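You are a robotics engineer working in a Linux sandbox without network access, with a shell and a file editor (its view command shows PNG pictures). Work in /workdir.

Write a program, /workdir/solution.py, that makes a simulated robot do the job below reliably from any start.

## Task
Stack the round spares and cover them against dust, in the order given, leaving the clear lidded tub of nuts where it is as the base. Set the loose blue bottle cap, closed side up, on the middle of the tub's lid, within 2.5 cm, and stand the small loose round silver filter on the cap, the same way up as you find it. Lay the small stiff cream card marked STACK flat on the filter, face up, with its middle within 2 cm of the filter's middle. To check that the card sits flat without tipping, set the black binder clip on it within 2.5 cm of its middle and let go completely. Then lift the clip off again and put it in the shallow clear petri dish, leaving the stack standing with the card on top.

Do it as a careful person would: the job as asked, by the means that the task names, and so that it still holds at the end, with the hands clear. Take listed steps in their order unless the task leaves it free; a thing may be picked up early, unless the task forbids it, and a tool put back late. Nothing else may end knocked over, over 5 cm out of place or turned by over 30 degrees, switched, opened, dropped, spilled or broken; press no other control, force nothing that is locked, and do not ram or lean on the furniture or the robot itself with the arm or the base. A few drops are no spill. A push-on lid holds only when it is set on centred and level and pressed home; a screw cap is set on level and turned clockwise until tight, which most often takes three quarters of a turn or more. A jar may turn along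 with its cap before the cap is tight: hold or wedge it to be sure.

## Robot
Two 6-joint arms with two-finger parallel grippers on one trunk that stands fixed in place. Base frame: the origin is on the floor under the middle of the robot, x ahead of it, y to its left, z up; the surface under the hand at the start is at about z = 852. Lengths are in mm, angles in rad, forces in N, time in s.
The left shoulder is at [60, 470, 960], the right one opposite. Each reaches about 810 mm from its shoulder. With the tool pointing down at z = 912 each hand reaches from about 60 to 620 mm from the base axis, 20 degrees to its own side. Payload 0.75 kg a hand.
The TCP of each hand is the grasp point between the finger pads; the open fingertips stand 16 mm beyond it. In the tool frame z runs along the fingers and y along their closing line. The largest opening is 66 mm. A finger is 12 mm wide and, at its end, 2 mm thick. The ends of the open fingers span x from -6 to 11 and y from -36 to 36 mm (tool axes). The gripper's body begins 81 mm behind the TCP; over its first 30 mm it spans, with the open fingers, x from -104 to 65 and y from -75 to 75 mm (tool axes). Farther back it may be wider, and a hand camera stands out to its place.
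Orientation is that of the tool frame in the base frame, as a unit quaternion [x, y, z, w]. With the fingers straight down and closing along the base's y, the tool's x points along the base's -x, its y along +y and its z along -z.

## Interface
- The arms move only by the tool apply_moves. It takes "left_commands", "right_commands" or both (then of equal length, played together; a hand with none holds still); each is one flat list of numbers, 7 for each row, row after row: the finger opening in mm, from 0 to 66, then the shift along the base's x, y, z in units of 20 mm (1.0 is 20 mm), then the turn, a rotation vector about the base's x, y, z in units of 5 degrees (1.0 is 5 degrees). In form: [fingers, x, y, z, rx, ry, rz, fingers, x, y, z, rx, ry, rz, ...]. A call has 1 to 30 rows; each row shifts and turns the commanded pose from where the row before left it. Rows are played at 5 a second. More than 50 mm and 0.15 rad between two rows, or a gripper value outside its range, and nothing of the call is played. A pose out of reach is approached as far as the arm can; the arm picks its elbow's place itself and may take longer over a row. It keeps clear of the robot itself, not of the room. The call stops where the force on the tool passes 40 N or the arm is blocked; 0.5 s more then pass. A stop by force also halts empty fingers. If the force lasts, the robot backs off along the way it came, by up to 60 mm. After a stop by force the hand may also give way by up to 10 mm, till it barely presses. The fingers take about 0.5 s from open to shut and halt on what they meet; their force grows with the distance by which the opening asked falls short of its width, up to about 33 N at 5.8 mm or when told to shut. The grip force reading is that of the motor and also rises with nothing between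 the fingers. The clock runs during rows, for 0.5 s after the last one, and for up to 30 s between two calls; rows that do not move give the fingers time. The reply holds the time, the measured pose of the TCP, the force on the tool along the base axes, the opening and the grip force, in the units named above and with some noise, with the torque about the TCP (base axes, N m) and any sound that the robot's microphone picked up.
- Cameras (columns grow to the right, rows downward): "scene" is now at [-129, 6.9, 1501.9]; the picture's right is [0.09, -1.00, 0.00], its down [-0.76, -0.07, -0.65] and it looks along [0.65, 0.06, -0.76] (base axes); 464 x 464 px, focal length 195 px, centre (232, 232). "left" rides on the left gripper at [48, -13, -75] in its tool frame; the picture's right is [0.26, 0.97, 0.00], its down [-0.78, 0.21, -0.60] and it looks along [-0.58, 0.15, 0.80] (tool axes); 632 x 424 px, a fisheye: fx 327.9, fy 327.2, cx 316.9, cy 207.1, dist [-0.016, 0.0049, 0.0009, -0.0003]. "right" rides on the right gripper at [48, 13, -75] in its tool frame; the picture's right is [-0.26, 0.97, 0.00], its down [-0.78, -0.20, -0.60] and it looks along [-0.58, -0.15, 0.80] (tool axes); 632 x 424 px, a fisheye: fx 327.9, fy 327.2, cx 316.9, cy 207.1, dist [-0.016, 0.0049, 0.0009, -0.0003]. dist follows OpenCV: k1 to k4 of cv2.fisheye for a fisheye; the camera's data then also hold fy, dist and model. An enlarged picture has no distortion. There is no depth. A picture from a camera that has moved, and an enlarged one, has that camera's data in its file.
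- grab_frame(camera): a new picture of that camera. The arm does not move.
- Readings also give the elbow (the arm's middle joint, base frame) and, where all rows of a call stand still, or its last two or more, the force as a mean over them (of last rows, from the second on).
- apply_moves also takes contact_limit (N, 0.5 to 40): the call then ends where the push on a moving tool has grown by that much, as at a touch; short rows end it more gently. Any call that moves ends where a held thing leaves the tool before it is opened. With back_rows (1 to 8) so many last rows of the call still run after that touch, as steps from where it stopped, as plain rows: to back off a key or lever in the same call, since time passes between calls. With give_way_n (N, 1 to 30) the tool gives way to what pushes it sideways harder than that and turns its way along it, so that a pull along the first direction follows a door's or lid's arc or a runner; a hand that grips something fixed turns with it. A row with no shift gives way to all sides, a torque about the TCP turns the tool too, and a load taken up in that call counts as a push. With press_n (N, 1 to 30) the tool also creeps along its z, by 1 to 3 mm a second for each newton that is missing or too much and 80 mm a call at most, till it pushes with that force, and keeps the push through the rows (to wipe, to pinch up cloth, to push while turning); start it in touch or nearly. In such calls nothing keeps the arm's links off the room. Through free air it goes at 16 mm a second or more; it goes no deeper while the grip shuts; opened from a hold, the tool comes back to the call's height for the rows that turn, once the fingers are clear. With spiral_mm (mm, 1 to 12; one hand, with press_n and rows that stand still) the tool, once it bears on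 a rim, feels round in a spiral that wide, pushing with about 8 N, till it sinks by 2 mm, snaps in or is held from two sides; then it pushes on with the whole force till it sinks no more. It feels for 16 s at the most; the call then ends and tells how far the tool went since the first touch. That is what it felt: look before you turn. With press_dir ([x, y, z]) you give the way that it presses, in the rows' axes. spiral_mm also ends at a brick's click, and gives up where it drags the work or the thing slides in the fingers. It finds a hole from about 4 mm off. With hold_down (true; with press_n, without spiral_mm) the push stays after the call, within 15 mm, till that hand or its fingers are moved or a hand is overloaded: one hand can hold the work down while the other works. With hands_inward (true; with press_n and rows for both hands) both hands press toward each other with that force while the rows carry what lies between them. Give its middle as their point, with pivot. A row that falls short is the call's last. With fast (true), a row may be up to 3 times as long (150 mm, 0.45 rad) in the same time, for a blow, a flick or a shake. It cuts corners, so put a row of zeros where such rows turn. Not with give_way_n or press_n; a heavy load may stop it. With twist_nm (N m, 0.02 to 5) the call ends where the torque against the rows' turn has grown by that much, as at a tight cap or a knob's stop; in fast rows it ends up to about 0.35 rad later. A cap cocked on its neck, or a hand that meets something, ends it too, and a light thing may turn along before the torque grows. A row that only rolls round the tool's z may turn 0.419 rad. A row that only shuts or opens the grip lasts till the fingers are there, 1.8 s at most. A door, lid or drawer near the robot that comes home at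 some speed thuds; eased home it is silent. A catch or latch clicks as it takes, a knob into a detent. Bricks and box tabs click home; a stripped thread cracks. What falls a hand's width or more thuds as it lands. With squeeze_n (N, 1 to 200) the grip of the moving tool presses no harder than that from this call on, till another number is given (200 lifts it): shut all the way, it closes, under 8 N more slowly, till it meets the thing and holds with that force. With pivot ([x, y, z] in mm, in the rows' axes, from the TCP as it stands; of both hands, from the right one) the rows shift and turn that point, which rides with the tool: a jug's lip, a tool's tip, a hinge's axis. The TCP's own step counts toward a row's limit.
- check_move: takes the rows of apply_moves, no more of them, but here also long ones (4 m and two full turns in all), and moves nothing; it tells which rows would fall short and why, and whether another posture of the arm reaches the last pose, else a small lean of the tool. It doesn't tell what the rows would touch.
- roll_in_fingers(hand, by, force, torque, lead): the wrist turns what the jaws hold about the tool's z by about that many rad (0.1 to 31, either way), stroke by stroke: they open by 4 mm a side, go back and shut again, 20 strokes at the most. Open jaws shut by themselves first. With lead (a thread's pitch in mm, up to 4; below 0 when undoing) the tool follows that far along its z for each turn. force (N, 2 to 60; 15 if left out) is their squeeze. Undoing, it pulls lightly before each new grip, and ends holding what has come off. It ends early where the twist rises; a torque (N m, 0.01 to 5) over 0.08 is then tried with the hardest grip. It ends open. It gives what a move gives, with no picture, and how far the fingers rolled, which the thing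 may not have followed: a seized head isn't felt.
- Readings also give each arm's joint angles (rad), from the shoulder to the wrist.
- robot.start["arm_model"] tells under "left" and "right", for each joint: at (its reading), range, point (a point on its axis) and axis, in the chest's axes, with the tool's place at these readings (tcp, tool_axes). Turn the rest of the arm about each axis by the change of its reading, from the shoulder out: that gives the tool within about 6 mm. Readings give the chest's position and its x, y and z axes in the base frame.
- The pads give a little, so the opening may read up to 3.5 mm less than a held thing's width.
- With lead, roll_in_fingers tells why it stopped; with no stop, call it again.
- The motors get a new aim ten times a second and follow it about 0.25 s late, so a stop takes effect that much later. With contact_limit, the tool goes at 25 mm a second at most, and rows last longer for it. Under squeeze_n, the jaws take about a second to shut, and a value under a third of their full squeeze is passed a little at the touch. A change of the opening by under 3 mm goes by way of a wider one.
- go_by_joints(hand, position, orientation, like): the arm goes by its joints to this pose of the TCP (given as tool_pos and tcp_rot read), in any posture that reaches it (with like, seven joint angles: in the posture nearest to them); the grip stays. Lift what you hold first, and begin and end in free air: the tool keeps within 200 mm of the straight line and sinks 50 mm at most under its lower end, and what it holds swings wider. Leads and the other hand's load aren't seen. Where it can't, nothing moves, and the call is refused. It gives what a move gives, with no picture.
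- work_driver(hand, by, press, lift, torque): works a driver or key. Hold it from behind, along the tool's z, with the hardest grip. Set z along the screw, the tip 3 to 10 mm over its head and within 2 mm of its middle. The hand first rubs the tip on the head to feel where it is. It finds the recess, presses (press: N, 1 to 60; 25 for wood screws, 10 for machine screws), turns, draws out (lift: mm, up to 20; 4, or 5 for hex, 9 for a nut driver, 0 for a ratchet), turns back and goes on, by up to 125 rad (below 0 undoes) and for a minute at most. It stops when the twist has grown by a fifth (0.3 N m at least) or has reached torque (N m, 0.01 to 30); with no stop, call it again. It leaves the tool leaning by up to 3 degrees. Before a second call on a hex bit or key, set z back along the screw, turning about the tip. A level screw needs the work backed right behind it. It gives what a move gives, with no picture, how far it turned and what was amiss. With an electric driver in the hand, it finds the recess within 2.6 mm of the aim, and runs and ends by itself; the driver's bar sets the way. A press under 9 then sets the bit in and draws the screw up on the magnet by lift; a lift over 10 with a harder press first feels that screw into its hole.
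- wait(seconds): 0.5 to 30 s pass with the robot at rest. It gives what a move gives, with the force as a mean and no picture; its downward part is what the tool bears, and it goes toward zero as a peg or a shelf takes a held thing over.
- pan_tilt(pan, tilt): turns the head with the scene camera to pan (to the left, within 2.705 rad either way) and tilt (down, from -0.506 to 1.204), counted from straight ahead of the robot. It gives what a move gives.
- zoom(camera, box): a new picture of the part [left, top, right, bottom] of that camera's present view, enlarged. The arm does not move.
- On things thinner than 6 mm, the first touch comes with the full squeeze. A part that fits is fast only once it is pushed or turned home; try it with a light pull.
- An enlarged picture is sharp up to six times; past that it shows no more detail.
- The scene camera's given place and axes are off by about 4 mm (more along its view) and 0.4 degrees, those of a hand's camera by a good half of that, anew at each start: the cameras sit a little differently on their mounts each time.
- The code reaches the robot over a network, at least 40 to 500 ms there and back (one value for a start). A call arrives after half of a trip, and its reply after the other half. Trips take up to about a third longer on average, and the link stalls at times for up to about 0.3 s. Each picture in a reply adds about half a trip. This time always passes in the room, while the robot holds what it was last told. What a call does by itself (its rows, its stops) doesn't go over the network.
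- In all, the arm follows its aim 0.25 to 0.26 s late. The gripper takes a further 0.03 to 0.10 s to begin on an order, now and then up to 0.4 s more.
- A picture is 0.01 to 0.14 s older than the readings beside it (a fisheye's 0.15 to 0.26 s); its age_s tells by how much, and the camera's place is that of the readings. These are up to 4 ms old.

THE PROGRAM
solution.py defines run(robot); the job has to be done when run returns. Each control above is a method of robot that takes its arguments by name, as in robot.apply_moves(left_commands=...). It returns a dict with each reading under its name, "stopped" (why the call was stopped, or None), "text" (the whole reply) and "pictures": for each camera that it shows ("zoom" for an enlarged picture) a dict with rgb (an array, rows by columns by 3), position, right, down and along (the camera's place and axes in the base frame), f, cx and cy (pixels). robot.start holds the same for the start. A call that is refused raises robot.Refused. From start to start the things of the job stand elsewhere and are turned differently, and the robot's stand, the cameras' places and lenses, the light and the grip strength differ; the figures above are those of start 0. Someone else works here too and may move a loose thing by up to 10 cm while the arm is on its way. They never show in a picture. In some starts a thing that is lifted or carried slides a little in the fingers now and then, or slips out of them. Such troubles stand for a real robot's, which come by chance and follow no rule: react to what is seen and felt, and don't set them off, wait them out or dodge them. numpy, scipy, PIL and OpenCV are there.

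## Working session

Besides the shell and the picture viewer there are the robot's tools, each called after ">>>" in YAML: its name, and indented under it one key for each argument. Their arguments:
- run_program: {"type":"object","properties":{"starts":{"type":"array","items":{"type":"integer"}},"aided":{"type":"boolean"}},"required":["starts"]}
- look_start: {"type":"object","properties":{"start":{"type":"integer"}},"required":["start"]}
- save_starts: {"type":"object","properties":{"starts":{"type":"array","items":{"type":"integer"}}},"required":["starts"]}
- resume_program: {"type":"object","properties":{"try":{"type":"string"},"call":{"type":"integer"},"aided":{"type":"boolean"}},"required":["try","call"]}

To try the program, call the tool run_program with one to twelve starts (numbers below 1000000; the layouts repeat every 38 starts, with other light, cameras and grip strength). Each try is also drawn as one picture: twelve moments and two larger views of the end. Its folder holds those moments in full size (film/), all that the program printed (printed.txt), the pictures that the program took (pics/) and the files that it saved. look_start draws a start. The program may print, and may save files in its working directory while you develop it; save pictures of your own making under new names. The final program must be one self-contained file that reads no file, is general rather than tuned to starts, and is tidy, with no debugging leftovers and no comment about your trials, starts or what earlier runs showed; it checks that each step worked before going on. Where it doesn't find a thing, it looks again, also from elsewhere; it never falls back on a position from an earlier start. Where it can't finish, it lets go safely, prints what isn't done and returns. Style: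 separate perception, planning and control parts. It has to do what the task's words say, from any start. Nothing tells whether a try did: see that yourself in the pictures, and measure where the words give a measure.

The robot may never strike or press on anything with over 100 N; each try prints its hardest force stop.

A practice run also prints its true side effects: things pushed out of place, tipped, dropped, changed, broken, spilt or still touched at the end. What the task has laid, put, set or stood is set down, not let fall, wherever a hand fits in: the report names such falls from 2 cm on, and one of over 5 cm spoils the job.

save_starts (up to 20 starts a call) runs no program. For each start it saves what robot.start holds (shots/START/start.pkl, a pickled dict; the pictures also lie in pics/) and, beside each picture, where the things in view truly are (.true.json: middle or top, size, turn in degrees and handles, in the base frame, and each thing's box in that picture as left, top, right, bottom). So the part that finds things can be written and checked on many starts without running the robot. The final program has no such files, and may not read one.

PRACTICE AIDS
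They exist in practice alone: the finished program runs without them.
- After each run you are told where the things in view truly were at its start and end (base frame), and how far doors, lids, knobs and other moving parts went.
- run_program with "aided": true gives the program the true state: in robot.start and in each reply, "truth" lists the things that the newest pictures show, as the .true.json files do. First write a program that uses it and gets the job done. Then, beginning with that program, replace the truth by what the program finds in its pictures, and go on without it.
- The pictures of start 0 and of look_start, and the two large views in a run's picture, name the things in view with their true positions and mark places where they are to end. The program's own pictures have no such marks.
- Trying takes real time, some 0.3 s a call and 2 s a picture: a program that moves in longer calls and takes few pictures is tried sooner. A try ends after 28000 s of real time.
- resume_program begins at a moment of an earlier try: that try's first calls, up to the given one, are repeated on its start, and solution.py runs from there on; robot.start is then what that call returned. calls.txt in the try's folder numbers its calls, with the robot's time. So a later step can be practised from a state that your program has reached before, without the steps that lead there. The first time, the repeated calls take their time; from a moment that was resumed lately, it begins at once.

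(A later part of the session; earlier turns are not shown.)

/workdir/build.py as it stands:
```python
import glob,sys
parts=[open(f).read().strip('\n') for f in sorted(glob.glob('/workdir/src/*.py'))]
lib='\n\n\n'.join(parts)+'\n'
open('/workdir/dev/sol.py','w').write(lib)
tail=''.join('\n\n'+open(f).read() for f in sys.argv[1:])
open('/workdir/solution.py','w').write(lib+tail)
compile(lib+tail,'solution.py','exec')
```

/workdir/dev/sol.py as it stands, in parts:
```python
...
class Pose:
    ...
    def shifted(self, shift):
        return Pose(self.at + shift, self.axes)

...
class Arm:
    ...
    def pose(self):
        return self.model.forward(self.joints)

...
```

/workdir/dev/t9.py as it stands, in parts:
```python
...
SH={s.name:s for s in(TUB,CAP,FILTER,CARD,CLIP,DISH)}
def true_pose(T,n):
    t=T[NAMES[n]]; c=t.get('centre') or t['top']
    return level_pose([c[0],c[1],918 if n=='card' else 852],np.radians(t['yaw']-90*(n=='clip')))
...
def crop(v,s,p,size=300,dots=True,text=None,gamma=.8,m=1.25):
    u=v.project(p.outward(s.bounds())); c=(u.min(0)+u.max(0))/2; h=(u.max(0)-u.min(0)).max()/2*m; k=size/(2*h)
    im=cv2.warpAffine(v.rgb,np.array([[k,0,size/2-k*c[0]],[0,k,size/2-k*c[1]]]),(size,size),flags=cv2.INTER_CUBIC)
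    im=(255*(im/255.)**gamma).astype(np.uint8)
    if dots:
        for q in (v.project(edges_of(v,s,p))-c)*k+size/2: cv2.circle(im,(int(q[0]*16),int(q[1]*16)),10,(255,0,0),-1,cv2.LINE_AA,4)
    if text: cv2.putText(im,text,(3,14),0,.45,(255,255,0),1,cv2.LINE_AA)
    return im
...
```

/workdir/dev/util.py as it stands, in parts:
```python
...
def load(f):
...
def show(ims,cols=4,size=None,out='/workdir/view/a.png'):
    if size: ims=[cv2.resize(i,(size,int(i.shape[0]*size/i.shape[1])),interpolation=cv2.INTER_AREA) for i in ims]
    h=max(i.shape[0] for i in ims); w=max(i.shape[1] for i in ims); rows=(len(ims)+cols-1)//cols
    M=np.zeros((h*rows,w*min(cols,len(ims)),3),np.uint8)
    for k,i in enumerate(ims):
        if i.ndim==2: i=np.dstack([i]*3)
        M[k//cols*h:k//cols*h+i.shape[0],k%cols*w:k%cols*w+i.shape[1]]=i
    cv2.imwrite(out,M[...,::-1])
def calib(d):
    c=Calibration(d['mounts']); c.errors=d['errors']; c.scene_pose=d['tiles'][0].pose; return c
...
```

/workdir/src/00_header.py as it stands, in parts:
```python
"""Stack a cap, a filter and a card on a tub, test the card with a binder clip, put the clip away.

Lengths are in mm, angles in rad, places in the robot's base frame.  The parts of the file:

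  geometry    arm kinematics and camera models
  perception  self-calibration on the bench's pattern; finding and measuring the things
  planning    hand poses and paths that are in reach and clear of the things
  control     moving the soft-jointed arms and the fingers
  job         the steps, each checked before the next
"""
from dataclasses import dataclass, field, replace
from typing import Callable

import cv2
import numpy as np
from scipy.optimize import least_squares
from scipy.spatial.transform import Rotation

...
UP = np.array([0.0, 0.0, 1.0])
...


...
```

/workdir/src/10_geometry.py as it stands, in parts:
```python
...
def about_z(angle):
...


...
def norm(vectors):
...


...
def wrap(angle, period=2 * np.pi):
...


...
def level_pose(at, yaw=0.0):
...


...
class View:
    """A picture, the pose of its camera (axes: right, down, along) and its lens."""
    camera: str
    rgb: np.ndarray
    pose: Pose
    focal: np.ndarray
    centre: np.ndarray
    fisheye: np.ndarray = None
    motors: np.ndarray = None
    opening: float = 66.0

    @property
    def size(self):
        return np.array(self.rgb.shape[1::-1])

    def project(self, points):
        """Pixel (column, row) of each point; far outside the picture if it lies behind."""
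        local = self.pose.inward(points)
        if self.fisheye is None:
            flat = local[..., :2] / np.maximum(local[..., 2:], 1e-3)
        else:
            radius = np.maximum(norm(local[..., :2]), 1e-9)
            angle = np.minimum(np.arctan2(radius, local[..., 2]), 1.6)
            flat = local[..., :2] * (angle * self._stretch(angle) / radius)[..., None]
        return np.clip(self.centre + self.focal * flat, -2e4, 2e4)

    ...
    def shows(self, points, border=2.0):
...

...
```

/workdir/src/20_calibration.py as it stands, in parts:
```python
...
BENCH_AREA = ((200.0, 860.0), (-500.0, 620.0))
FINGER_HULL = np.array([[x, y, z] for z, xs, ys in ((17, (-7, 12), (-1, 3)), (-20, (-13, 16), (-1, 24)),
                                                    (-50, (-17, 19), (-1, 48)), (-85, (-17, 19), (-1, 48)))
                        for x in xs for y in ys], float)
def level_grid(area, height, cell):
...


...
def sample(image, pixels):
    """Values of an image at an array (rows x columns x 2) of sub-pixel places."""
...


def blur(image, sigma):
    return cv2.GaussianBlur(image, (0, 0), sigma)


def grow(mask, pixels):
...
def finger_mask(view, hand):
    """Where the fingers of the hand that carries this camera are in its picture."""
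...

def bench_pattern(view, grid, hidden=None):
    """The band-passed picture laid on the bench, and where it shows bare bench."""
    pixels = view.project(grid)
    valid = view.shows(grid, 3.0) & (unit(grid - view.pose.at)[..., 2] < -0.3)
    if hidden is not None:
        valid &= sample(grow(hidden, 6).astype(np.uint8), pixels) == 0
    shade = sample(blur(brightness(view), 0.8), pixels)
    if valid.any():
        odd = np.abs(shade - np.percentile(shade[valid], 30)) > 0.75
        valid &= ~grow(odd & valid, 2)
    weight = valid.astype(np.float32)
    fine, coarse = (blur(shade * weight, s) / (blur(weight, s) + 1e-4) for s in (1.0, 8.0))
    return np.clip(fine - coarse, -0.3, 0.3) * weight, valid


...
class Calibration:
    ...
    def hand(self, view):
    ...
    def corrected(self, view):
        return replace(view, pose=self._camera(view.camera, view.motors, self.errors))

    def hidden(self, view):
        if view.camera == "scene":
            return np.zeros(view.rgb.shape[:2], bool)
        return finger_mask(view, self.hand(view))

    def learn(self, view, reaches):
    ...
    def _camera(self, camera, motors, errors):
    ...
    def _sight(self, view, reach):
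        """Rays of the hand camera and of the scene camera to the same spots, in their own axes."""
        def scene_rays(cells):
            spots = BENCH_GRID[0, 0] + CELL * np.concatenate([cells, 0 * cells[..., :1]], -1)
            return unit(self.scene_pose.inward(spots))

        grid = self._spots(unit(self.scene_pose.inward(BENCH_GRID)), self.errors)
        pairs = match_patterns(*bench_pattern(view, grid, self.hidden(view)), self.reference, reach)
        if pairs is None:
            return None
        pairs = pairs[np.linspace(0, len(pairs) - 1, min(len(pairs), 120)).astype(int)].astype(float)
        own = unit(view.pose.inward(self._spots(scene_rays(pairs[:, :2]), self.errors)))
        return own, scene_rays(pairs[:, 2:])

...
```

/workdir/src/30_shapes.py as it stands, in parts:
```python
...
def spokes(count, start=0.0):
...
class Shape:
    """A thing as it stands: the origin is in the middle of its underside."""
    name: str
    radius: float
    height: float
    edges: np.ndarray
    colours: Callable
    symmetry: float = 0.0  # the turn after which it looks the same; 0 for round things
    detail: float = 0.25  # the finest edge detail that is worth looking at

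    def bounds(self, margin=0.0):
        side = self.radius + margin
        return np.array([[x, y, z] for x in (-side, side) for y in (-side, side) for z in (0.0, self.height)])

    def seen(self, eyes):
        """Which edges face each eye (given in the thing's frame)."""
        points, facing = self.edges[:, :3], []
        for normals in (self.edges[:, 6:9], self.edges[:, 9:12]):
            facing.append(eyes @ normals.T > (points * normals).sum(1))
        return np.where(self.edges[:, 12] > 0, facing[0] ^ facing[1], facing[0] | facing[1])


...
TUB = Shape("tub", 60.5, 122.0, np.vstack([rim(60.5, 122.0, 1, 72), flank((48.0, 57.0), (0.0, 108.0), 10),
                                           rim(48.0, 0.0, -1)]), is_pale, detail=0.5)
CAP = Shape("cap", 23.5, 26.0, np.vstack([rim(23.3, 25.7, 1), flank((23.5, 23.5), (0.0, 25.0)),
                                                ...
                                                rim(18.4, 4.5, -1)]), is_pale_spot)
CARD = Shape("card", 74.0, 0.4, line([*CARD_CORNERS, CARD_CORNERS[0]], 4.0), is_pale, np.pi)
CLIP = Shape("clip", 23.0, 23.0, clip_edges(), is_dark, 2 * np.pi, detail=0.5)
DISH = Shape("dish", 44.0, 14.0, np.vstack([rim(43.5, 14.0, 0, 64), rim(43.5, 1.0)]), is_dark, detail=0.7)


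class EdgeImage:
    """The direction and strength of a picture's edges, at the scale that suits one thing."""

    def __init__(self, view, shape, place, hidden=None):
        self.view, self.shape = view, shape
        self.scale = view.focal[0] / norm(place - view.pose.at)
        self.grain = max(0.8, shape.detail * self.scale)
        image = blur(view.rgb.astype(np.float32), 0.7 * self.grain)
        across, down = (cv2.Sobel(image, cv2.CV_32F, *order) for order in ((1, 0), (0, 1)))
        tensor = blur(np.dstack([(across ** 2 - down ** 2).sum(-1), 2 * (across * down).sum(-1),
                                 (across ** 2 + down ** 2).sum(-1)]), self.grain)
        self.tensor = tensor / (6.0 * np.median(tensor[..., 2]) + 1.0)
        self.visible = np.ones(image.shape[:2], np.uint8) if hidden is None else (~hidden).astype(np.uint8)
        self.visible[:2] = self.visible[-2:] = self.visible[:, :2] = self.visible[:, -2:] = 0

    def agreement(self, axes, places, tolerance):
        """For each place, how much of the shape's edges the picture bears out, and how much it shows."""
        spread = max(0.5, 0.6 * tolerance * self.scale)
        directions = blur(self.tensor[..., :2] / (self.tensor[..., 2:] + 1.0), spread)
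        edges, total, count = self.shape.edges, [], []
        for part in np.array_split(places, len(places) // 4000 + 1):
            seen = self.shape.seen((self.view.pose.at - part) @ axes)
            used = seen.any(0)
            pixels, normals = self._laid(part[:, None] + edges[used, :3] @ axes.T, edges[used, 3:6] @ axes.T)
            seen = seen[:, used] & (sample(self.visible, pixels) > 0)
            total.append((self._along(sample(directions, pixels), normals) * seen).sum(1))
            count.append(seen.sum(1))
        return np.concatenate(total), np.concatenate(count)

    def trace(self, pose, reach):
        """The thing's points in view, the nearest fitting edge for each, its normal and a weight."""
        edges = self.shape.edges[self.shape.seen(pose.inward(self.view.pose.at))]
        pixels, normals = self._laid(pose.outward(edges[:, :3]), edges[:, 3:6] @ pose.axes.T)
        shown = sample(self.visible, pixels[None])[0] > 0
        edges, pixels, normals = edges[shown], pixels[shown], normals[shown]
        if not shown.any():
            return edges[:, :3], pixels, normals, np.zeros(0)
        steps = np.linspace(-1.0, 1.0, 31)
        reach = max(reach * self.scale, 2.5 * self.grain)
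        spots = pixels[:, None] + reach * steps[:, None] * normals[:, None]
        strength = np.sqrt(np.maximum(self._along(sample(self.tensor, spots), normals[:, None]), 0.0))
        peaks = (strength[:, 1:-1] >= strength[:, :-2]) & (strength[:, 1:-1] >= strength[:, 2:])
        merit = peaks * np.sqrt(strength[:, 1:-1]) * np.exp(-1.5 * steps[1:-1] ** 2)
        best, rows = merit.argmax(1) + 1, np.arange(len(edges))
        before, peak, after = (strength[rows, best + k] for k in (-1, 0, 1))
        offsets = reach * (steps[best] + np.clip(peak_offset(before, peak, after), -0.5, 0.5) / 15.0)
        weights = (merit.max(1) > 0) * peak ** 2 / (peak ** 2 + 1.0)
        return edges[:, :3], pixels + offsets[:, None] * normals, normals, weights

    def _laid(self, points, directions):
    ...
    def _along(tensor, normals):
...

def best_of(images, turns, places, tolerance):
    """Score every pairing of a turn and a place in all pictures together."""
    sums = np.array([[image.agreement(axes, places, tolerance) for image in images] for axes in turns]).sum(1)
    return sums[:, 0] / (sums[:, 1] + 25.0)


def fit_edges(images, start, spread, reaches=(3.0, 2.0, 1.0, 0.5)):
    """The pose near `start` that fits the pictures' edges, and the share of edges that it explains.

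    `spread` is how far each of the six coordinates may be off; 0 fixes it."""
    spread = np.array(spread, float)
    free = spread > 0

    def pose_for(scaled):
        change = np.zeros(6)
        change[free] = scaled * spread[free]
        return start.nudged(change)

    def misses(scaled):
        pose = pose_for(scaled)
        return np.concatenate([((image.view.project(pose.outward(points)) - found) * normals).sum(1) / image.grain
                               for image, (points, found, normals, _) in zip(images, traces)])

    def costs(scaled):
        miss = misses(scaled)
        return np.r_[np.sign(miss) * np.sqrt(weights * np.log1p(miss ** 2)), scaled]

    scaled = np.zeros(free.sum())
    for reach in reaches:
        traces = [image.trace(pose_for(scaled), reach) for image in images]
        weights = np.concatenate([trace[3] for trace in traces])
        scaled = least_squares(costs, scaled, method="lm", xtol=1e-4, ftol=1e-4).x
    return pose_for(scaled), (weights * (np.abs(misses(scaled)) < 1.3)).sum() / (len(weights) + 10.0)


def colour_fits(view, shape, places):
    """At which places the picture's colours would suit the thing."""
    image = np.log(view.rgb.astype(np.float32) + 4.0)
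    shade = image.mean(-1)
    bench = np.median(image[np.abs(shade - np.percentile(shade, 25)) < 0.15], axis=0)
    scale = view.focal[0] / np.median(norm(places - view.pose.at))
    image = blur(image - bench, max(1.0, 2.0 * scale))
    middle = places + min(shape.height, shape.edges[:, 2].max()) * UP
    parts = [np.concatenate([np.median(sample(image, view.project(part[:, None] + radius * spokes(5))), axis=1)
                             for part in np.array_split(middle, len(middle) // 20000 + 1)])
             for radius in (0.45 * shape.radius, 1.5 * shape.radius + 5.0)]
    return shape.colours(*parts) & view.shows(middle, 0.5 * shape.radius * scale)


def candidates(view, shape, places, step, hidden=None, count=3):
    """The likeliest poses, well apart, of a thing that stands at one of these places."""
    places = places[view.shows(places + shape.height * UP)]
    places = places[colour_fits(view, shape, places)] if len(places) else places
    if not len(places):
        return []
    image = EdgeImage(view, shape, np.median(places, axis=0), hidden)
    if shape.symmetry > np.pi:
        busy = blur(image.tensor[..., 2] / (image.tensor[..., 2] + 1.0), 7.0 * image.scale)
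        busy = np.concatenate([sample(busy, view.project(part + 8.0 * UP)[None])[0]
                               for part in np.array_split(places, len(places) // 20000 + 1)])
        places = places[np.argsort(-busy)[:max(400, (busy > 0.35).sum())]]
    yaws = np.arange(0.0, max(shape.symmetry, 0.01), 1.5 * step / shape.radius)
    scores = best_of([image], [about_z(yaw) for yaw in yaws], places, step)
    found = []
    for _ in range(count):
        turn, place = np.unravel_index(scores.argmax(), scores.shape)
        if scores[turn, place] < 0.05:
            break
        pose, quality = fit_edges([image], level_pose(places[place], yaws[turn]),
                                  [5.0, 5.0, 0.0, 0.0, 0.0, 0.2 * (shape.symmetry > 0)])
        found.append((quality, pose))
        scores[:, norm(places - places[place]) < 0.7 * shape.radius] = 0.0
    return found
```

View /workdir/view/a.png

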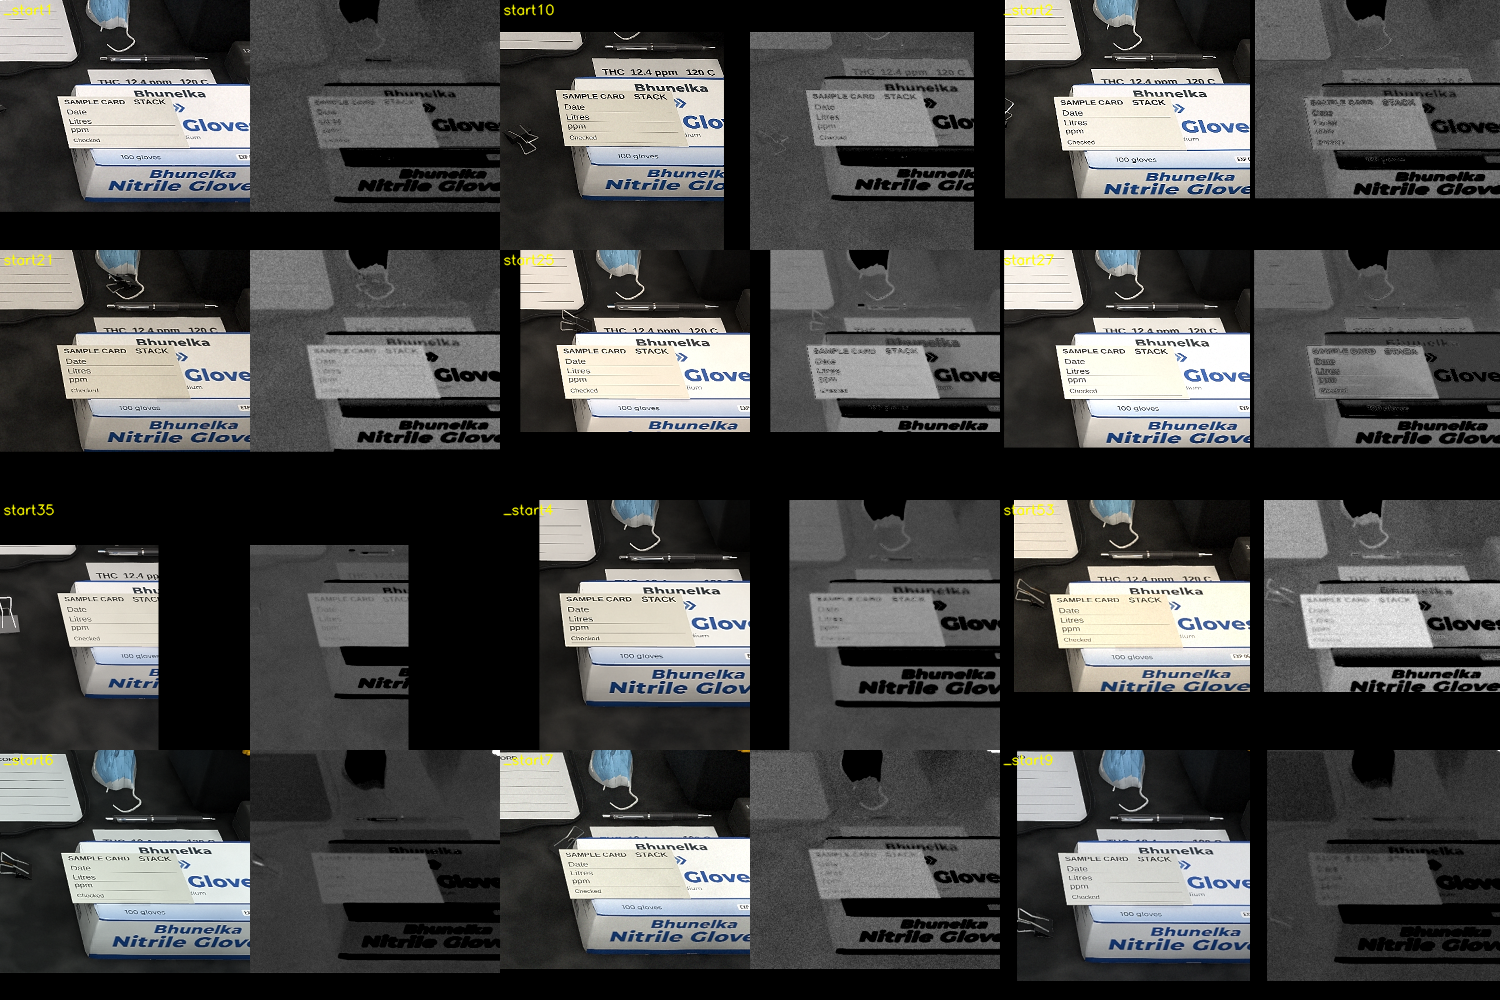

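```bash
cd /workdir && python3 - <<'E'
s=open('src/30_shapes.py').read()
s=s.replace('''    detail: float = 0.25  # the finest edge detail that is worth looking at
''','''    detail: float = 0.25  # the finest edge detail that is worth looking at
    step: float = 2.5  # of the grid on which it is searched
''')
s=s.replace("is_pale, detail=0.5)","is_pale, detail=0.5, step=5.0)").replace("is_pale, np.pi)","is_pale, np.pi, step=4.0)").replace("is_dark, detail=0.7)","is_dark, detail=0.7, step=3.0)")
s=s.replace('''        image = blur(view.rgb.astype(np.float32), 0.7 * self.grain)
''','''        image = view.rgb.astype(np.float32)
        if shape is CARD:
            image = without_print(image, self.scale)
        image = blur(image, 0.7 * self.grain)
''')
s=s.replace('''class EdgeImage:''','''def without_print(image, scale):
    """Brightness with fine dark print wiped out, and how yellow each spot is."""
    disc = cv2.getStructuringElement(cv2.MORPH_ELLIPSE, (2 * round(1.5 * scale) + 1,) * 2)
    yellow = cv2.medianBlur(image[..., :2].min(-1) - image[..., 2], 5)
    return np.dstack([cv2.morphologyEx(image.mean(-1), cv2.MORPH_CLOSE, disc), 3.0 * yellow])


class EdgeImage:''')
a=s.index('def candidates(')
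s=s[:a]+'''def candidates(view, shape, places, count=2):
    """The likeliest poses, well apart, of a thing that stands at one of these places."""
    places = places[view.shows(places + shape.height * UP) & (norm(places - view.pose.at) < view.range)]
    places = places[colour_fits(view, shape, places)] if len(places) else places
    if not len(places):
        return []
    image = EdgeImage(view, shape, np.median(places, axis=0))
    if shape is CLIP:
        busy = blur(image.tensor[..., 2] / (image.tensor[..., 2] + 1.0) * image.visible, 7.0 * image.scale)
        busy = sample_all(busy, view.project(places + 8.0 * UP))
        places = places[np.argsort(-busy)[:max(400, (busy > 0.35).sum())]]
    yaws = np.arange(0.0, max(shape.symmetry, 0.01), 1.5 * shape.step / shape.radius)
    scores = best_of([image], [about_z(yaw) for yaw in yaws], places, shape.step)
    found = []
    for _ in range(count):
        turn, place = np.unravel_index(scores.argmax(), scores.shape)
        if scores[turn, place] < 0.05:
            break
        found.append(fit_edges([image], level_pose(places[place], yaws[turn]), shape.standing(5.0)))
        scores[:, norm(places - places[place]) < min(0.7 * shape.radius, 15.0)] = 0.0
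    return found


def confirmed(views, shape, pose):
    """The pose fitted to all views that bear it out, and how well the best three viewpoints do."""
    fits = {}
    for view in views:
        if view.shows(pose.at) and norm(pose.at - view.pose.at) < view.range:
            image = EdgeImage(view, shape, pose.at)
            quality = fit_edges([image], pose, shape.standing(0.7), (1.5, 0.5)).quality
            viewpoint = tuple(view.pose.at.round())
            fits[viewpoint] = max(fits.get(viewpoint, (0.0, image)), (quality, image), key=lambda fit: fit[0])
    best = sorted(fits.values(), key=lambda fit: -fit[0])[:3]
    if not best:
        return Fit(pose, 0.0)
    return Fit(fit_edges([image for _, image in best], pose, shape.standing(3.0)).pose,
               np.mean([quality for quality, _ in best]))
'''
s=s.replace('''    def seen(self, eyes):''','''    def standing(self, play):
        """How far the six coordinates may be off when it stands level at a known height."""
        return np.array([play, play, 0.0, 0.0, 0.0, play / self.radius * (self.symmetry > 0)])

    def seen(self, eyes):''')
s=s.replace("def __init__(self, view, shape, place, hidden=None):","def __init__(self, view, shape, place):").replace("if hidden is None else (~hidden)","if view.hidden is None else (~view.hidden)")
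s=s.replace("    return pose_for(scaled), (weights * (np.abs(misses(scaled)) < 1.3)).sum() / (len(weights) + 10.0)","    return Fit(pose_for(scaled), (weights * (np.abs(misses(scaled)) < 1.3)).sum() / (len(weights) + 10.0))")
s=s.replace('''def best_of(''','''class Fit(NamedTuple):
    pose: Pose
    quality: float  # the share of the shape's edges that the pictures bear out


def best_of(''')
s=s.replace('''    parts = [np.concatenate([np.median(sample(image, view.project(part[:, None] + radius * spokes(5))), axis=1)
                             for part in np.array_split(middle, len(middle) // 20000 + 1)])
''','''    parts = [np.median(sample_all(image, view.project(middle[:, None] + radius * spokes(5))), axis=1)
''')
open('src/30_shapes.py','w').write(s)
c=open('src/20_calibration.py').read()
c=c.replace('''def blur(''','''def sample_all(image, pixels):
    """The same for a list of places of any length."""
    rows = pixels.reshape(len(pixels), -1, 2)
    values = np.concatenate([sample(image, part) for part in np.array_split(rows, len(rows) // 30000 + 1)])
    return values.reshape(pixels.shape[:-1] + image.shape[2:])


def blur(''')
c=c.replace('''        return replace(view, pose=self._camera(view.camera, view.motors, self.errors))

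    def hidden(self, view):
        if view.camera == "scene":
            return np.zeros(view.rgb.shape[:2], bool)
        return finger_mask(view, self.hand(view))
''','''        view = replace(view, pose=self._camera(view.camera, view.motors, self.errors))
        return view if view.camera == "scene" else replace(view, hidden=finger_mask(view, self.hand(view)))
''').replace("bench_pattern(view, grid, self.hidden(view))","bench_pattern(view, grid)").replace("def bench_pattern(view, grid, hidden=None)","def bench_pattern(view, grid)").replace("""    if hidden is not None:
        valid &= sample(grow(hidden, 6)""","""    if view.hidden is not None:
        valid &= sample(grow(view.hidden, 6)""")
c=c.replace('''FINGER_HULL = np.array([[x, y, z] for z, xs, ys in ((17, (-7, 12), (-1, 3)), (-20, (-13, 16), (-1, 24)),
                                                    (-50, (-17, 19), (-1, 48)), (-85, (-17, 19), (-1, 48)))''','''FINGER_HULL = np.array([[x, y, z] for z, xs, ys in ((17, (-4, 9), (-1, 2)), (-40, (-21, 18), (4, 26)),
                                                    (-55, (-27, 27), (6, 28)), (-76, (-20, 20), (7, 28)))''')
open('src/20_calibration.py','w').write(c)
g=open('src/10_geometry.py').read()
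g=g.replace('''    opening: float = 66.0

''','''    opening: float = 66.0
    hidden: np.ndarray = None  # the pixels that a hand covers

    @property
    def range(self):
        """The distance at which a pixel spans 1.2 mm."""
        return 1.2 * self.focal[0]

''')
open('src/10_geometry.py','w').write(g)
E
sed -i 's/^from typing import Callable$/from typing import Callable, NamedTuple/' src/00_header.py
python3 build.py && cd dev && cat > t11.py <<'E'
from t9 import *
for n in sys.argv[1].split(','):
  s=SH[n]; ims=[]; print(n)
  for run in sorted(glob.glob('../runs/009_start*')):
    d=load(run+'/survey.pkl'); cal=calib(d); tp=true_pose(d['truth'],n); t0=time.time(); F=[]
    G=level_grid(((220,780),(-400,520)),tp.at[2],s.step).reshape(-1,3)
    V=[cal.corrected(v) for v in d['tiles']+d['views']]
    for v in V: F+=[(f,v) for f in candidates(v,s,G)]
    t1=time.time(); F.sort(key=lambda f:-f[0].quality); K=[]
    for f,v in F:
        if all(norm(f.pose.at-k.pose.at)>8 or abs(wrap(f.pose.yaw-k.pose.yaw,s.symmetry or 1e-3))>.3 for k,_ in K): K.append((f,v))
    F=[(confirmed(V,s,f.pose),f.quality,v) for f,v in K[:6]]; F.sort(key=lambda f:-f[0].quality)
    good=[f for f in F if norm(f[0].pose.at-tp.at)<12]; bad=[f for f in F if norm(f[0].pose.at-tp.at)>=12]
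    print(run[-7:],'t %.1f %.1f'%(t1-t0,time.time()-t1),'true',[('%.2f %.2f'%(f.quality,q),v.camera,(f.pose.at-tp.at)[:2].round(1).tolist(),int(np.degrees(wrap(f.pose.yaw-tp.yaw,s.symmetry))) if s.symmetry else '') for f,q,v in good[:1]],'false',[('%.2f %.2f'%(f.quality,q),f.pose.at[:2].round().tolist()) for f,q,v in bad[:2]])
    for L in(good,bad):
        ims.append(crop(L[0][2],s,L[0][0].pose,250,text='%s %.2f'%(run[-7:],L[0][0].quality)) if L else np.zeros((250,250,3),np.uint8))
  show(ims,6,out='/workdir/view/%s.png'%n)
E
(OMP_NUM_THREADS=1 python3 t11.py clip > /tmp/clip.txt &) ; OMP_NUM_THREADS=1 timeout 550 python3 t11.py card,dish; cat /tmp/clip.txt
```

```text
card
_start1 t 30.3 1.6 true [('0.66 0.76', 'scene', [1.4, -1.5], 0)] false [('0.41 0.65', [580.0, -21.0]), ('0.37 0.73', [588.0, -204.0])]
start10 t 27.5 1.6 true [('0.52 0.81', 'scene', [6.0, -0.9], 0)] false [('0.39 0.60', [573.0, -99.0]), ('0.36 0.60', [558.0, -83.0])]
_start2 t 32.5 1.5 true [('0.72 0.80', 'scene', [-0.1, 2.1], 0)] false [('0.53 0.62', [517.0, -278.0]), ('0.42 0.61', [575.0, -63.0])]
start21 t 26.6 1.4 true [('0.66 0.82', 'scene', [1.7, -1.9], 0)] false [('0.41 0.62', [577.0, -68.0]), ('0.40 0.63', [556.0, -82.0])]
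start25 t 34.0 1.4 true [('0.68 0.86', 'scene', [1.6, -1.3], 0)] false [('0.46 0.57', [519.0, -282.0]), ('0.45 0.75', [492.0, -197.0])]
start27 t 27.0 1.4 true [('0.71 0.81', 'right', [1.3, -0.5], 0)] false [('0.53 0.60', [518.0, -282.0]), ('0.40 0.61', [563.0, -99.0])]
start35 t 25.7 1.1 true [('0.81 0.85', 'scene', [4.3, -1.9], 0)] false [('0.42 0.68', [539.0, 480.0]), ('0.38 0.63', [539.0, 461.0])]
_start4 t 29.8 1.3 true [('0.76 0.82', 'scene', [4.4, -5.2], 0)] false [('0.53 0.63', [492.0, -161.0]), ('0.50 0.82', [399.0, -171.0])]
start53 t 25.3 1.4 true [('0.85 0.87', 'scene', [3.0, 5.4], 0)] false [('0.41 0.63', [570.0, -3.0]), ('0.37 0.62', [561.0, -92.0])]
_start6 t 26.9 1.0 true [('0.81 0.83', 'right', [-7.4, -4.2], 0)] false [('0.60 0.66', [462.0, -290.0]), ('0.45 0.64', [387.0, -260.0])]
_start7 t 27.4 1.1 true [('0.69 0.83', 'scene', [-0.9, -2.4], 0)] false [('0.51 0.52', [468.0, -365.0]), ('0.46 0.73', [394.0, -258.0])]
_start9 t 29.1 1.1 true [('0.76 0.81', 'scene', [-8.7, -1.4], 0)] false [('0.45 0.64', [256.0, -48.0]), ('0.39 0.66', [386.0, -274.0])]
dish
_start1 t 4.4 0.9 true [('0.49 0.53', 'scene', [0.4, -1.1], '')] false [('0.25 0.26', [758.0, 467.0]), ('0.18 0.22', [546.0, -110.0])]
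start10 t 4.2 0.5 true [('0.55 0.59', 'left', [6.2, 0.1], '')] false [('0.24 0.26', [720.0, 520.0]), ('0.21 0.25', [571.0, -36.0])]
_start2 t 4.1 0.8 true [('0.47 0.50', 'scene', [-0.4, 1.9], '')] false [('0.19 0.27', [612.0, 236.0]), ('0.19 0.30', [543.0, -164.0])]
start21 t 4.3 0.5 true [('0.44 0.50', 'scene', [1.2, -2.3], '')] false [('0.25 0.25', [771.0, 463.0]), ('0.23 0.24', [632.0, -242.0])]
start25 t 3.5 0.6 true [('0.55 0.59', 'scene', [2.0, -1.4], '')] false [('0.24 0.25', [763.0, -155.0]), ('0.24 0.26', [772.0, 462.0])]
start27 t 3.7 0.5 true [('0.57 0.65', 'scene', [1.8, -0.6], '')] false [('0.24 0.25', [773.0, 465.0]), ('0.21 0.23', [763.0, -144.0])]
start35 t 3.1 0.6 true [('0.57 0.60', 'scene', [4.4, -2.5], '')] false [('0.25 0.24', [711.0, 466.0]), ('0.20 0.27', [538.0, -91.0])]
_start4 t 3.1 0.6 true [('0.35 0.50', 'scene', [3.5, -4.4], '')] false [('0.23 0.36', [526.0, -139.0]), ('0.21 0.33', [539.0, -139.0])]
start53 t 3.7 0.7 true [('0.50 0.53', 'scene', [1.8, 5.0], '')] false [('0.25 0.25', [768.0, 472.0]), ('0.23 0.32', [548.0, -160.0])]
_start6 t 4.4 1.0 true [('0.47 0.54', 'scene', [-5.9, -4.6], '')] false [('0.24 0.39', [476.0, -0.0]), ('0.20 0.39', [346.0, 110.0])]
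_start7 t 5.4 1.1 true [('0.45 0.48', 'left', [0.5, -2.1], '')] false [('0.23 0.23', [679.0, -293.0]), ('0.18 0.32', [347.0, 105.0])]
_start9 t 5.2 1.3 true [('0.48 0.62', 'scene', [-7.1, -2.6], '')] false [('0.15 0.28', [324.0, 195.0]), ('0.14 0.32', [342.0, 116.0])]
clip
_start1 t 19.8 0.7 true [('0.44 0.58', 'scene', [0.8, -2.9], -1)] false [('0.34 0.29', [719.0, -122.0]), ('0.33 0.37', [587.0, -310.0])]
start10 t 18.1 0.8 true [('0.55 0.63', 'scene', [5.6, -0.8], -1)] false [('0.35 0.33', [775.0, 318.0]), ('0.33 0.41', [541.0, -262.0])]
_start2 t 23.1 0.6 true [('0.64 0.75', 'scene', [-1.0, 3.1], 1)] false [('0.33 0.35', [732.0, 500.0]), ('0.32 0.46', [582.0, -253.0])]
start21 t 17.2 0.4 true [] false [('0.31 0.34', [719.0, -73.0]), ('0.29 0.35', [587.0, -256.0])]
start25 t 19.7 0.6 true [('0.43 0.38', 'right', [2.9, -2.6], 1)] false [('0.34 0.45', [527.0, 257.0]), ('0.33 0.50', [585.0, -260.0])]
start27 t 21.1 0.6 true [('0.50 0.60', 'scene', [2.1, -0.4], -2)] false [('0.33 0.34', [720.0, -57.0]), ('0.32 0.47', [499.0, 222.0])]
start35 t 19.3 0.6 true [('0.68 0.71', 'right', [3.9, -2.9], -1)] false [('0.43 0.41', [775.0, 31.0]), ('0.39 0.35', [438.0, -143.0])]
_start4 t 19.8 0.6 true [('0.43 0.58', 'scene', [6.2, -6.5], -2)] false [('0.41 0.44', [639.0, -210.0]), ('0.31 0.38', [535.0, -18.0])]
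start53 t 18.2 0.8 true [('0.51 0.59', 'right', [2.4, 4.6], 0)] false [('0.35 0.42', [518.0, -120.0]), ('0.33 0.48', [507.0, -146.0])]
_start6 t 17.5 0.7 true [('0.48 0.59', 'scene', [-8.0, -4.1], 0)] false [('0.45 0.43', [629.0, -314.0]), ('0.27 0.34', [524.0, -151.0])]
_start7 t 13.8 0.6 true [('0.52 0.58', 'right', [-0.7, -2.0], 0)] false [('0.35 0.33', [634.0, -308.0]), ('0.34 0.42', [500.0, -205.0])]
_start9 t 17.4 0.6 true [('0.50 0.58', 'scene', [-7.3, -2.8], -1)] false [('0.41 0.46', [624.0, -257.0]), ('0.40 0.40', [777.0, 104.0])]
```

```bash
cd /workdir/dev && cat > t12.py <<'E'
from t9 import *
ims=[]
for st in(21,7):
    d=load('../runs/009_start%d/survey.pkl'%st); cal=calib(d); tp=true_pose(d['truth'],'clip').shifted([.5,-2,0])
    V=[cal.corrected(v) for v in d['tiles']+d['views']]; V=[v for v in V if v.shows(tp.at) and norm(tp.at-v.pose.at)<v.range]
    for v in V[:3]:
        f=fit_edges([EdgeImage(v,CLIP,tp.at)],tp,CLIP.standing(3))
        ims+=[crop(v,CLIP,tp,350,False,v.camera,.7,2.5),crop(v,CLIP,f.pose,350,True,'%.2f'%f.quality,.7)]
show(ims,4)
E
python3 t12.py
```

```text
(no output)
```

View /workdir/view/a.png

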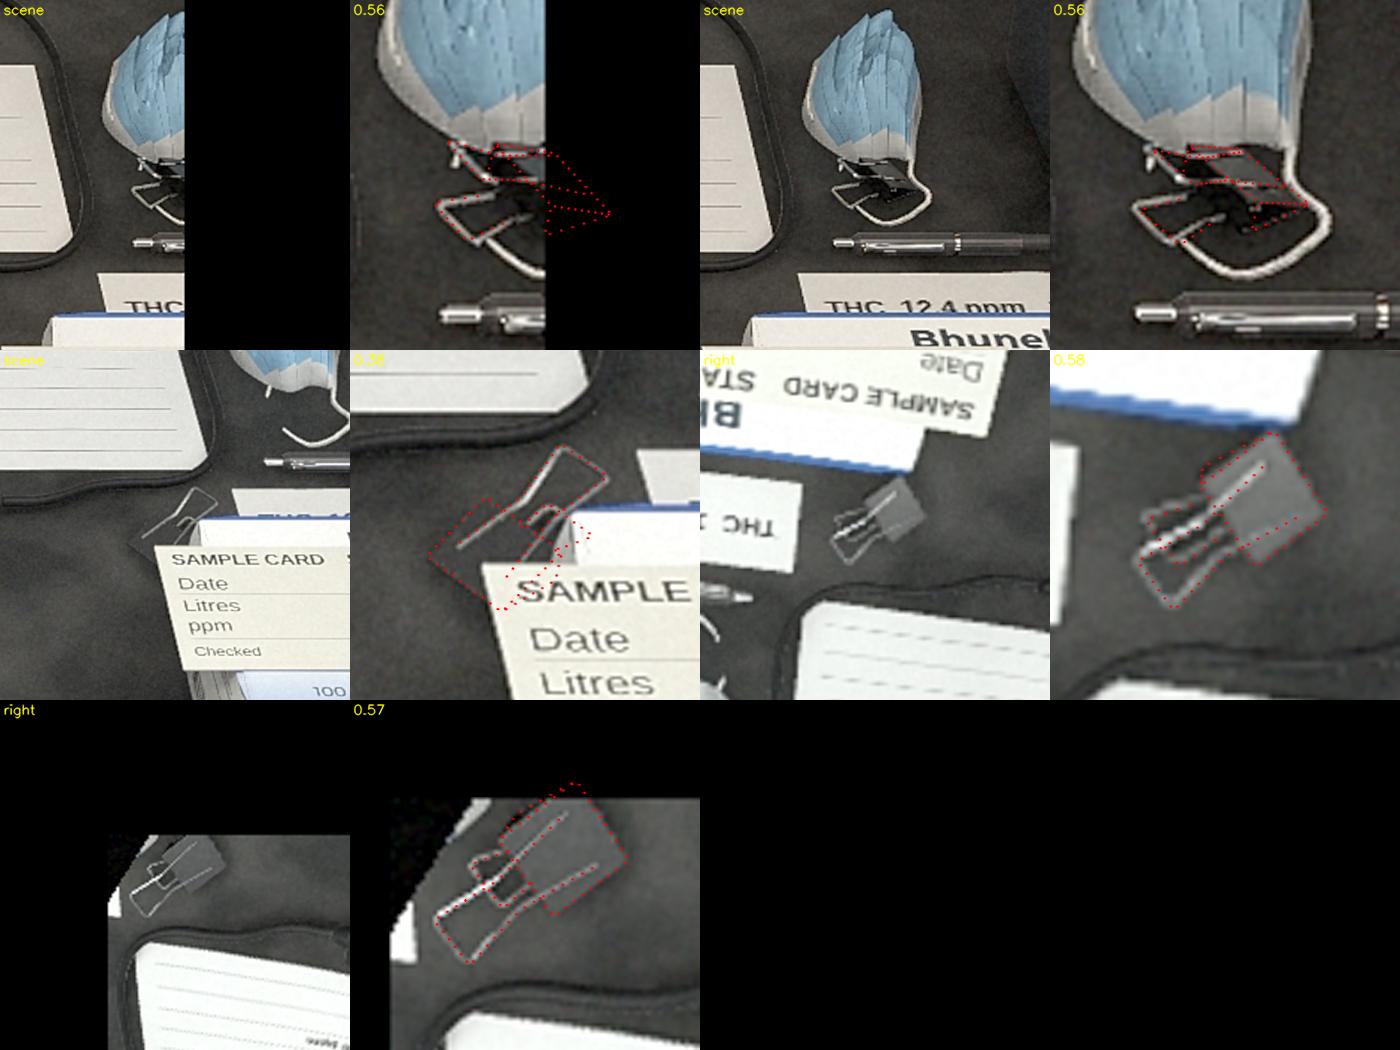

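```bash
cd /workdir && python3 - <<'E'
s=open('src/30_shapes.py').read()
a=s.index('    def agreement('); b=s.index('    def trace(')
s=s[:a]+'''    def agreement(self, turns, places, tolerance):
        """For each turn and place, how much of the shape's edges the picture bears out."""
        directions = blur(self.tensor[..., :2] / (self.tensor[..., 2:] + 1.0), max(0.5, 0.6 * tolerance * self.scale))
        stride = max(1, (self.shape.edges[:, 12] == 0).sum() // 45)
        edges, scores = self.shape.edges[::stride], []
        for axes in turns:
            for part in np.array_split(places, len(places) // 2000 + 1):
                seen = self.shape.seen((self.view.pose.at - part) @ axes)[:, ::stride]
                used = seen.any(0)
                pixels, normals = self._laid(part[:, None] + edges[used, :3] @ axes.T, edges[used, 3:6] @ axes.T)
                seen = seen[:, used] & (sample(self.visible, pixels) > 0)
                scores.append(weakest_share(self._along(sample(directions, pixels), normals), seen, normals))
        return np.concatenate(scores).reshape(len(turns), len(places))

'''+s[b:]
a=s.index('def best_of('); b=s.index('def fit_edges(')
s=s[:a]+s[b:]
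s=s.replace('''class EdgeImage:''','''def weakest_share(support, seen, normals):
    """The mean support of the edges that are seen, in the direction where it is weakest."""
    weights = (normals @ spokes(8)[:4, :2].T) ** 2 * seen[..., None]
    return ((weights * support[..., None]).sum(-2) / (weights.sum(-2) + 4.0)).min(-1)


class EdgeImage:''')
s=s.replace("    return Fit(pose_for(scaled), (weights * (np.abs(misses(scaled)) < 1.3)).sum() / (len(weights) + 10.0))","""    support = weights * (np.abs(misses(scaled)) < 1.3)
    return Fit(pose_for(scaled), weakest_share(support, support >= 0, np.vstack([trace[2] for trace in traces])))""")
s=s.replace("best_of([image], [about_z(yaw) for yaw in yaws], places, shape.step)","image.agreement([about_z(yaw) for yaw in yaws], places, shape.step)")
s=s.replace("count=2):","count=3):").replace("< 0.05:","< 0.03:")
open('src/30_shapes.py','w').write(s)
E
python3 build.py && cd dev && sed -i 's/for v in V: F+=/for v in (V if n=="clip" else V[:9]): F+=/' t11.py && (OMP_NUM_THREADS=1 python3 t11.py clip > /tmp/clip.txt &) ; OMP_NUM_THREADS=1 timeout 550 python3 t11.py card,dish,cap,filter,tub | cut -c1-150 | awk 'NF==1{print;next}{print $1,$3,$6,$7,$(NF-7),$(NF-6)}' | tr -d "[(',"  | paste -sd' ' | fold -w 220; sleep 60; cat /tmp/clip.txt
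```

```text
card _start1 6.9 0.62 0.68 0.47 0.56 start10 4.4 0.46 0.78 0.40 0.50 _start2 5.3 0.70 0.76 0.53 0.54 start21 5.2 0.65 0.75 0.52 0.42 start25 4.4 0.64 0.84 0.53 0.40 start27 5.2 0.66 0.78 0.31 0.39 start35 3.9 0.79 0.82 0
.31 0.46 _start4 6.3 0.73 0.77 0.45 0.43 start53 4.7 0.83 0.84 0.51 0.38 _start6 5.1 0.76 0.77 0.40 0.43 _start7 5.2 0.64 0.78 0.28 0.68 _start9 5.0 0.73 0.77 0.20 0.46 dish _start1 1.8 0.45 0.52 0.23 0.21 start10 1.6 0.
53 0.47 0.19 0.17 _start2 1.6 0.45 0.45 0.22 0.21 start21 1.8 0.42 0.51 0.25 0.24 start25 1.5 0.52 0.54 0.21 0.24 start27 1.7 0.55 0.65 0.21 0.17 start35 1.4 0.54 0.59 0.21 0.19 _start4 1.7 0.31 0.47 0.22 0.22 start53 1.
7 0.46 0.47 0.24 0.23 _start6 1.6 0.45 0.50 0.22 0.38 _start7 1.5 0.40 0.35 0.17 0.20 _start9 1.5 0.45 0.57 0.17 0.17 cap _start1 0.6 0.83 0.85 0.17 0.16 start10 0.7 0.82 0.83 0.16 0.34 _start2 0.6 0.83 0.88 0.16 0.21 st
art21 0.7 0.79 0.87 0.15 0.30 start25 0.5 0.71 0.66 0.17 0.30 start27 0.5 0.84 0.89 0.21 0.35 start35 0.4 0.85 0.83 0.18 0.18 _start4 0.6 0.85 0.89 0.19 0.20 start53 0.4 0.81 0.87 0.14 0.22 _start6 0.4 0.86 0.87 0.17 0.2
5 _start7 0.4 0.86 0.83 0.16 0.29 _start9 0.4 0.87 0.88 0.16 0.26 filter _start1 0.9 0.66 0.81 0.31 0.32 start10 0.8 0.70 0.86 0.35 0.30 _start2 0.9 0.71 0.86 0.34 0.32 start21 0.9 0.74 0.86 0.30 0.33 start25 0.8 0.70 0.
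87 0.28 0.30 start27 0.9 0.69 0.84 0.31 0.32 start35 0.8 0.70 0.80 0.33 0.33 _start4 0.9 0.63 0.85 0.26 0.27 start53 0.9 0.65 0.85 0.37 0.35 _start6 0.9 0.65 0.79 0.36 0.33 _start7 0.8 0.67 0.85 0.34 0.34 _start9 0.9 0.6
5 0.85 0.25 0.41 tub _start1 0.6 0.68 0.67 0.29 0.29 start10 0.6 0.61 0.61 0.21 0.17 _start2 0.7 0.62 0.71 0.16 0.15 start21 0.6 0.65 0.65 0.27 0.27 start25 0.6 0.66 0.71 0.10 0.16 start27 0.4 0.60 0.61 0.30 0.31 start35
 0.4 0.70 0.69 0.13 0.14 _start4 0.4 0.50 0.69 0.22 0.22 start53 0.4 0.64 0.64 0.27 0.27 _start6 0.5 0.67 0.67 0.31 0.32 _start7 0.5 0.69 0.69 0.27 0.28 _start9 0.6 0.69 0.70 0.22 0.23
clip
_start1 t 16.0 1.6 true [('0.38 0.50', 'scene', [1.2, -2.8], -1)] false [('0.33 0.30', [714.0, -125.0]), ('0.24 0.29', [405.0, 243.0])]
start10 t 15.2 1.0 true [('0.45 0.51', 'scene', [7.0, -1.2], 0)] false [('0.30 0.28', [672.0, -75.0]), ('0.29 0.30', [744.0, 448.0])]
_start2 t 18.9 1.3 true [('0.54 0.70', 'scene', [-1.0, 3.1], 1)] false [('0.30 0.29', [436.0, 322.0]), ('0.26 0.29', [620.0, -266.0])]
start21 t 13.6 1.0 true [] false [('0.37 0.40', [715.0, -75.0]), ('0.24 0.32', [382.0, 300.0])]
start25 t 17.3 1.1 true [('0.29 0.38', 'scene', [5.9, 7.4], 123)] false [('0.33 0.43', [527.0, 257.0]), ('0.29 0.32', [510.0, -170.0])]
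start27 t 18.7 1.2 true [('0.44 0.57', 'scene', [2.1, -0.4], -2)] false [('0.37 0.35', [715.0, -74.0]), ('0.28 0.36', [501.0, 219.0])]
start35 t 13.5 0.7 true [('0.57 0.67', 'scene', [3.8, -2.9], -1)] false [('0.25 0.33', [451.0, 176.0]), ('0.23 0.31', [434.0, 162.0])]
_start4 t 12.1 1.0 true [('0.38 0.48', 'scene', [4.2, -5.9], 0)] false [('0.26 0.29', [535.0, -18.0]), ('0.24 0.54', [502.0, -108.0])]
start53 t 13.1 0.8 true [('0.40 0.43', 'scene', [2.5, 4.7], 0)] false [('0.25 0.42', [509.0, -146.0]), ('0.24 0.42', [516.0, -159.0])]
_start6 t 10.3 0.4 true [('0.24 0.30', 'scene', [-3.8, 4.5], 126)] false [('0.35 0.32', [775.0, 515.0]), ('0.29 0.30', [773.0, 505.0])]
_start7 t 10.2 0.9 true [('0.39 0.52', 'right', [-0.7, -1.8], 0)] false [('0.33 0.34', [762.0, -129.0]), ('0.29 0.42', [500.0, -205.0])]
_start9 t 14.1 1.2 true [('0.39 0.36', 'left', [-7.3, -2.8], -1)] false [('0.25 0.31', [456.0, -100.0]), ('0.23 0.31', [599.0, -231.0])]
```

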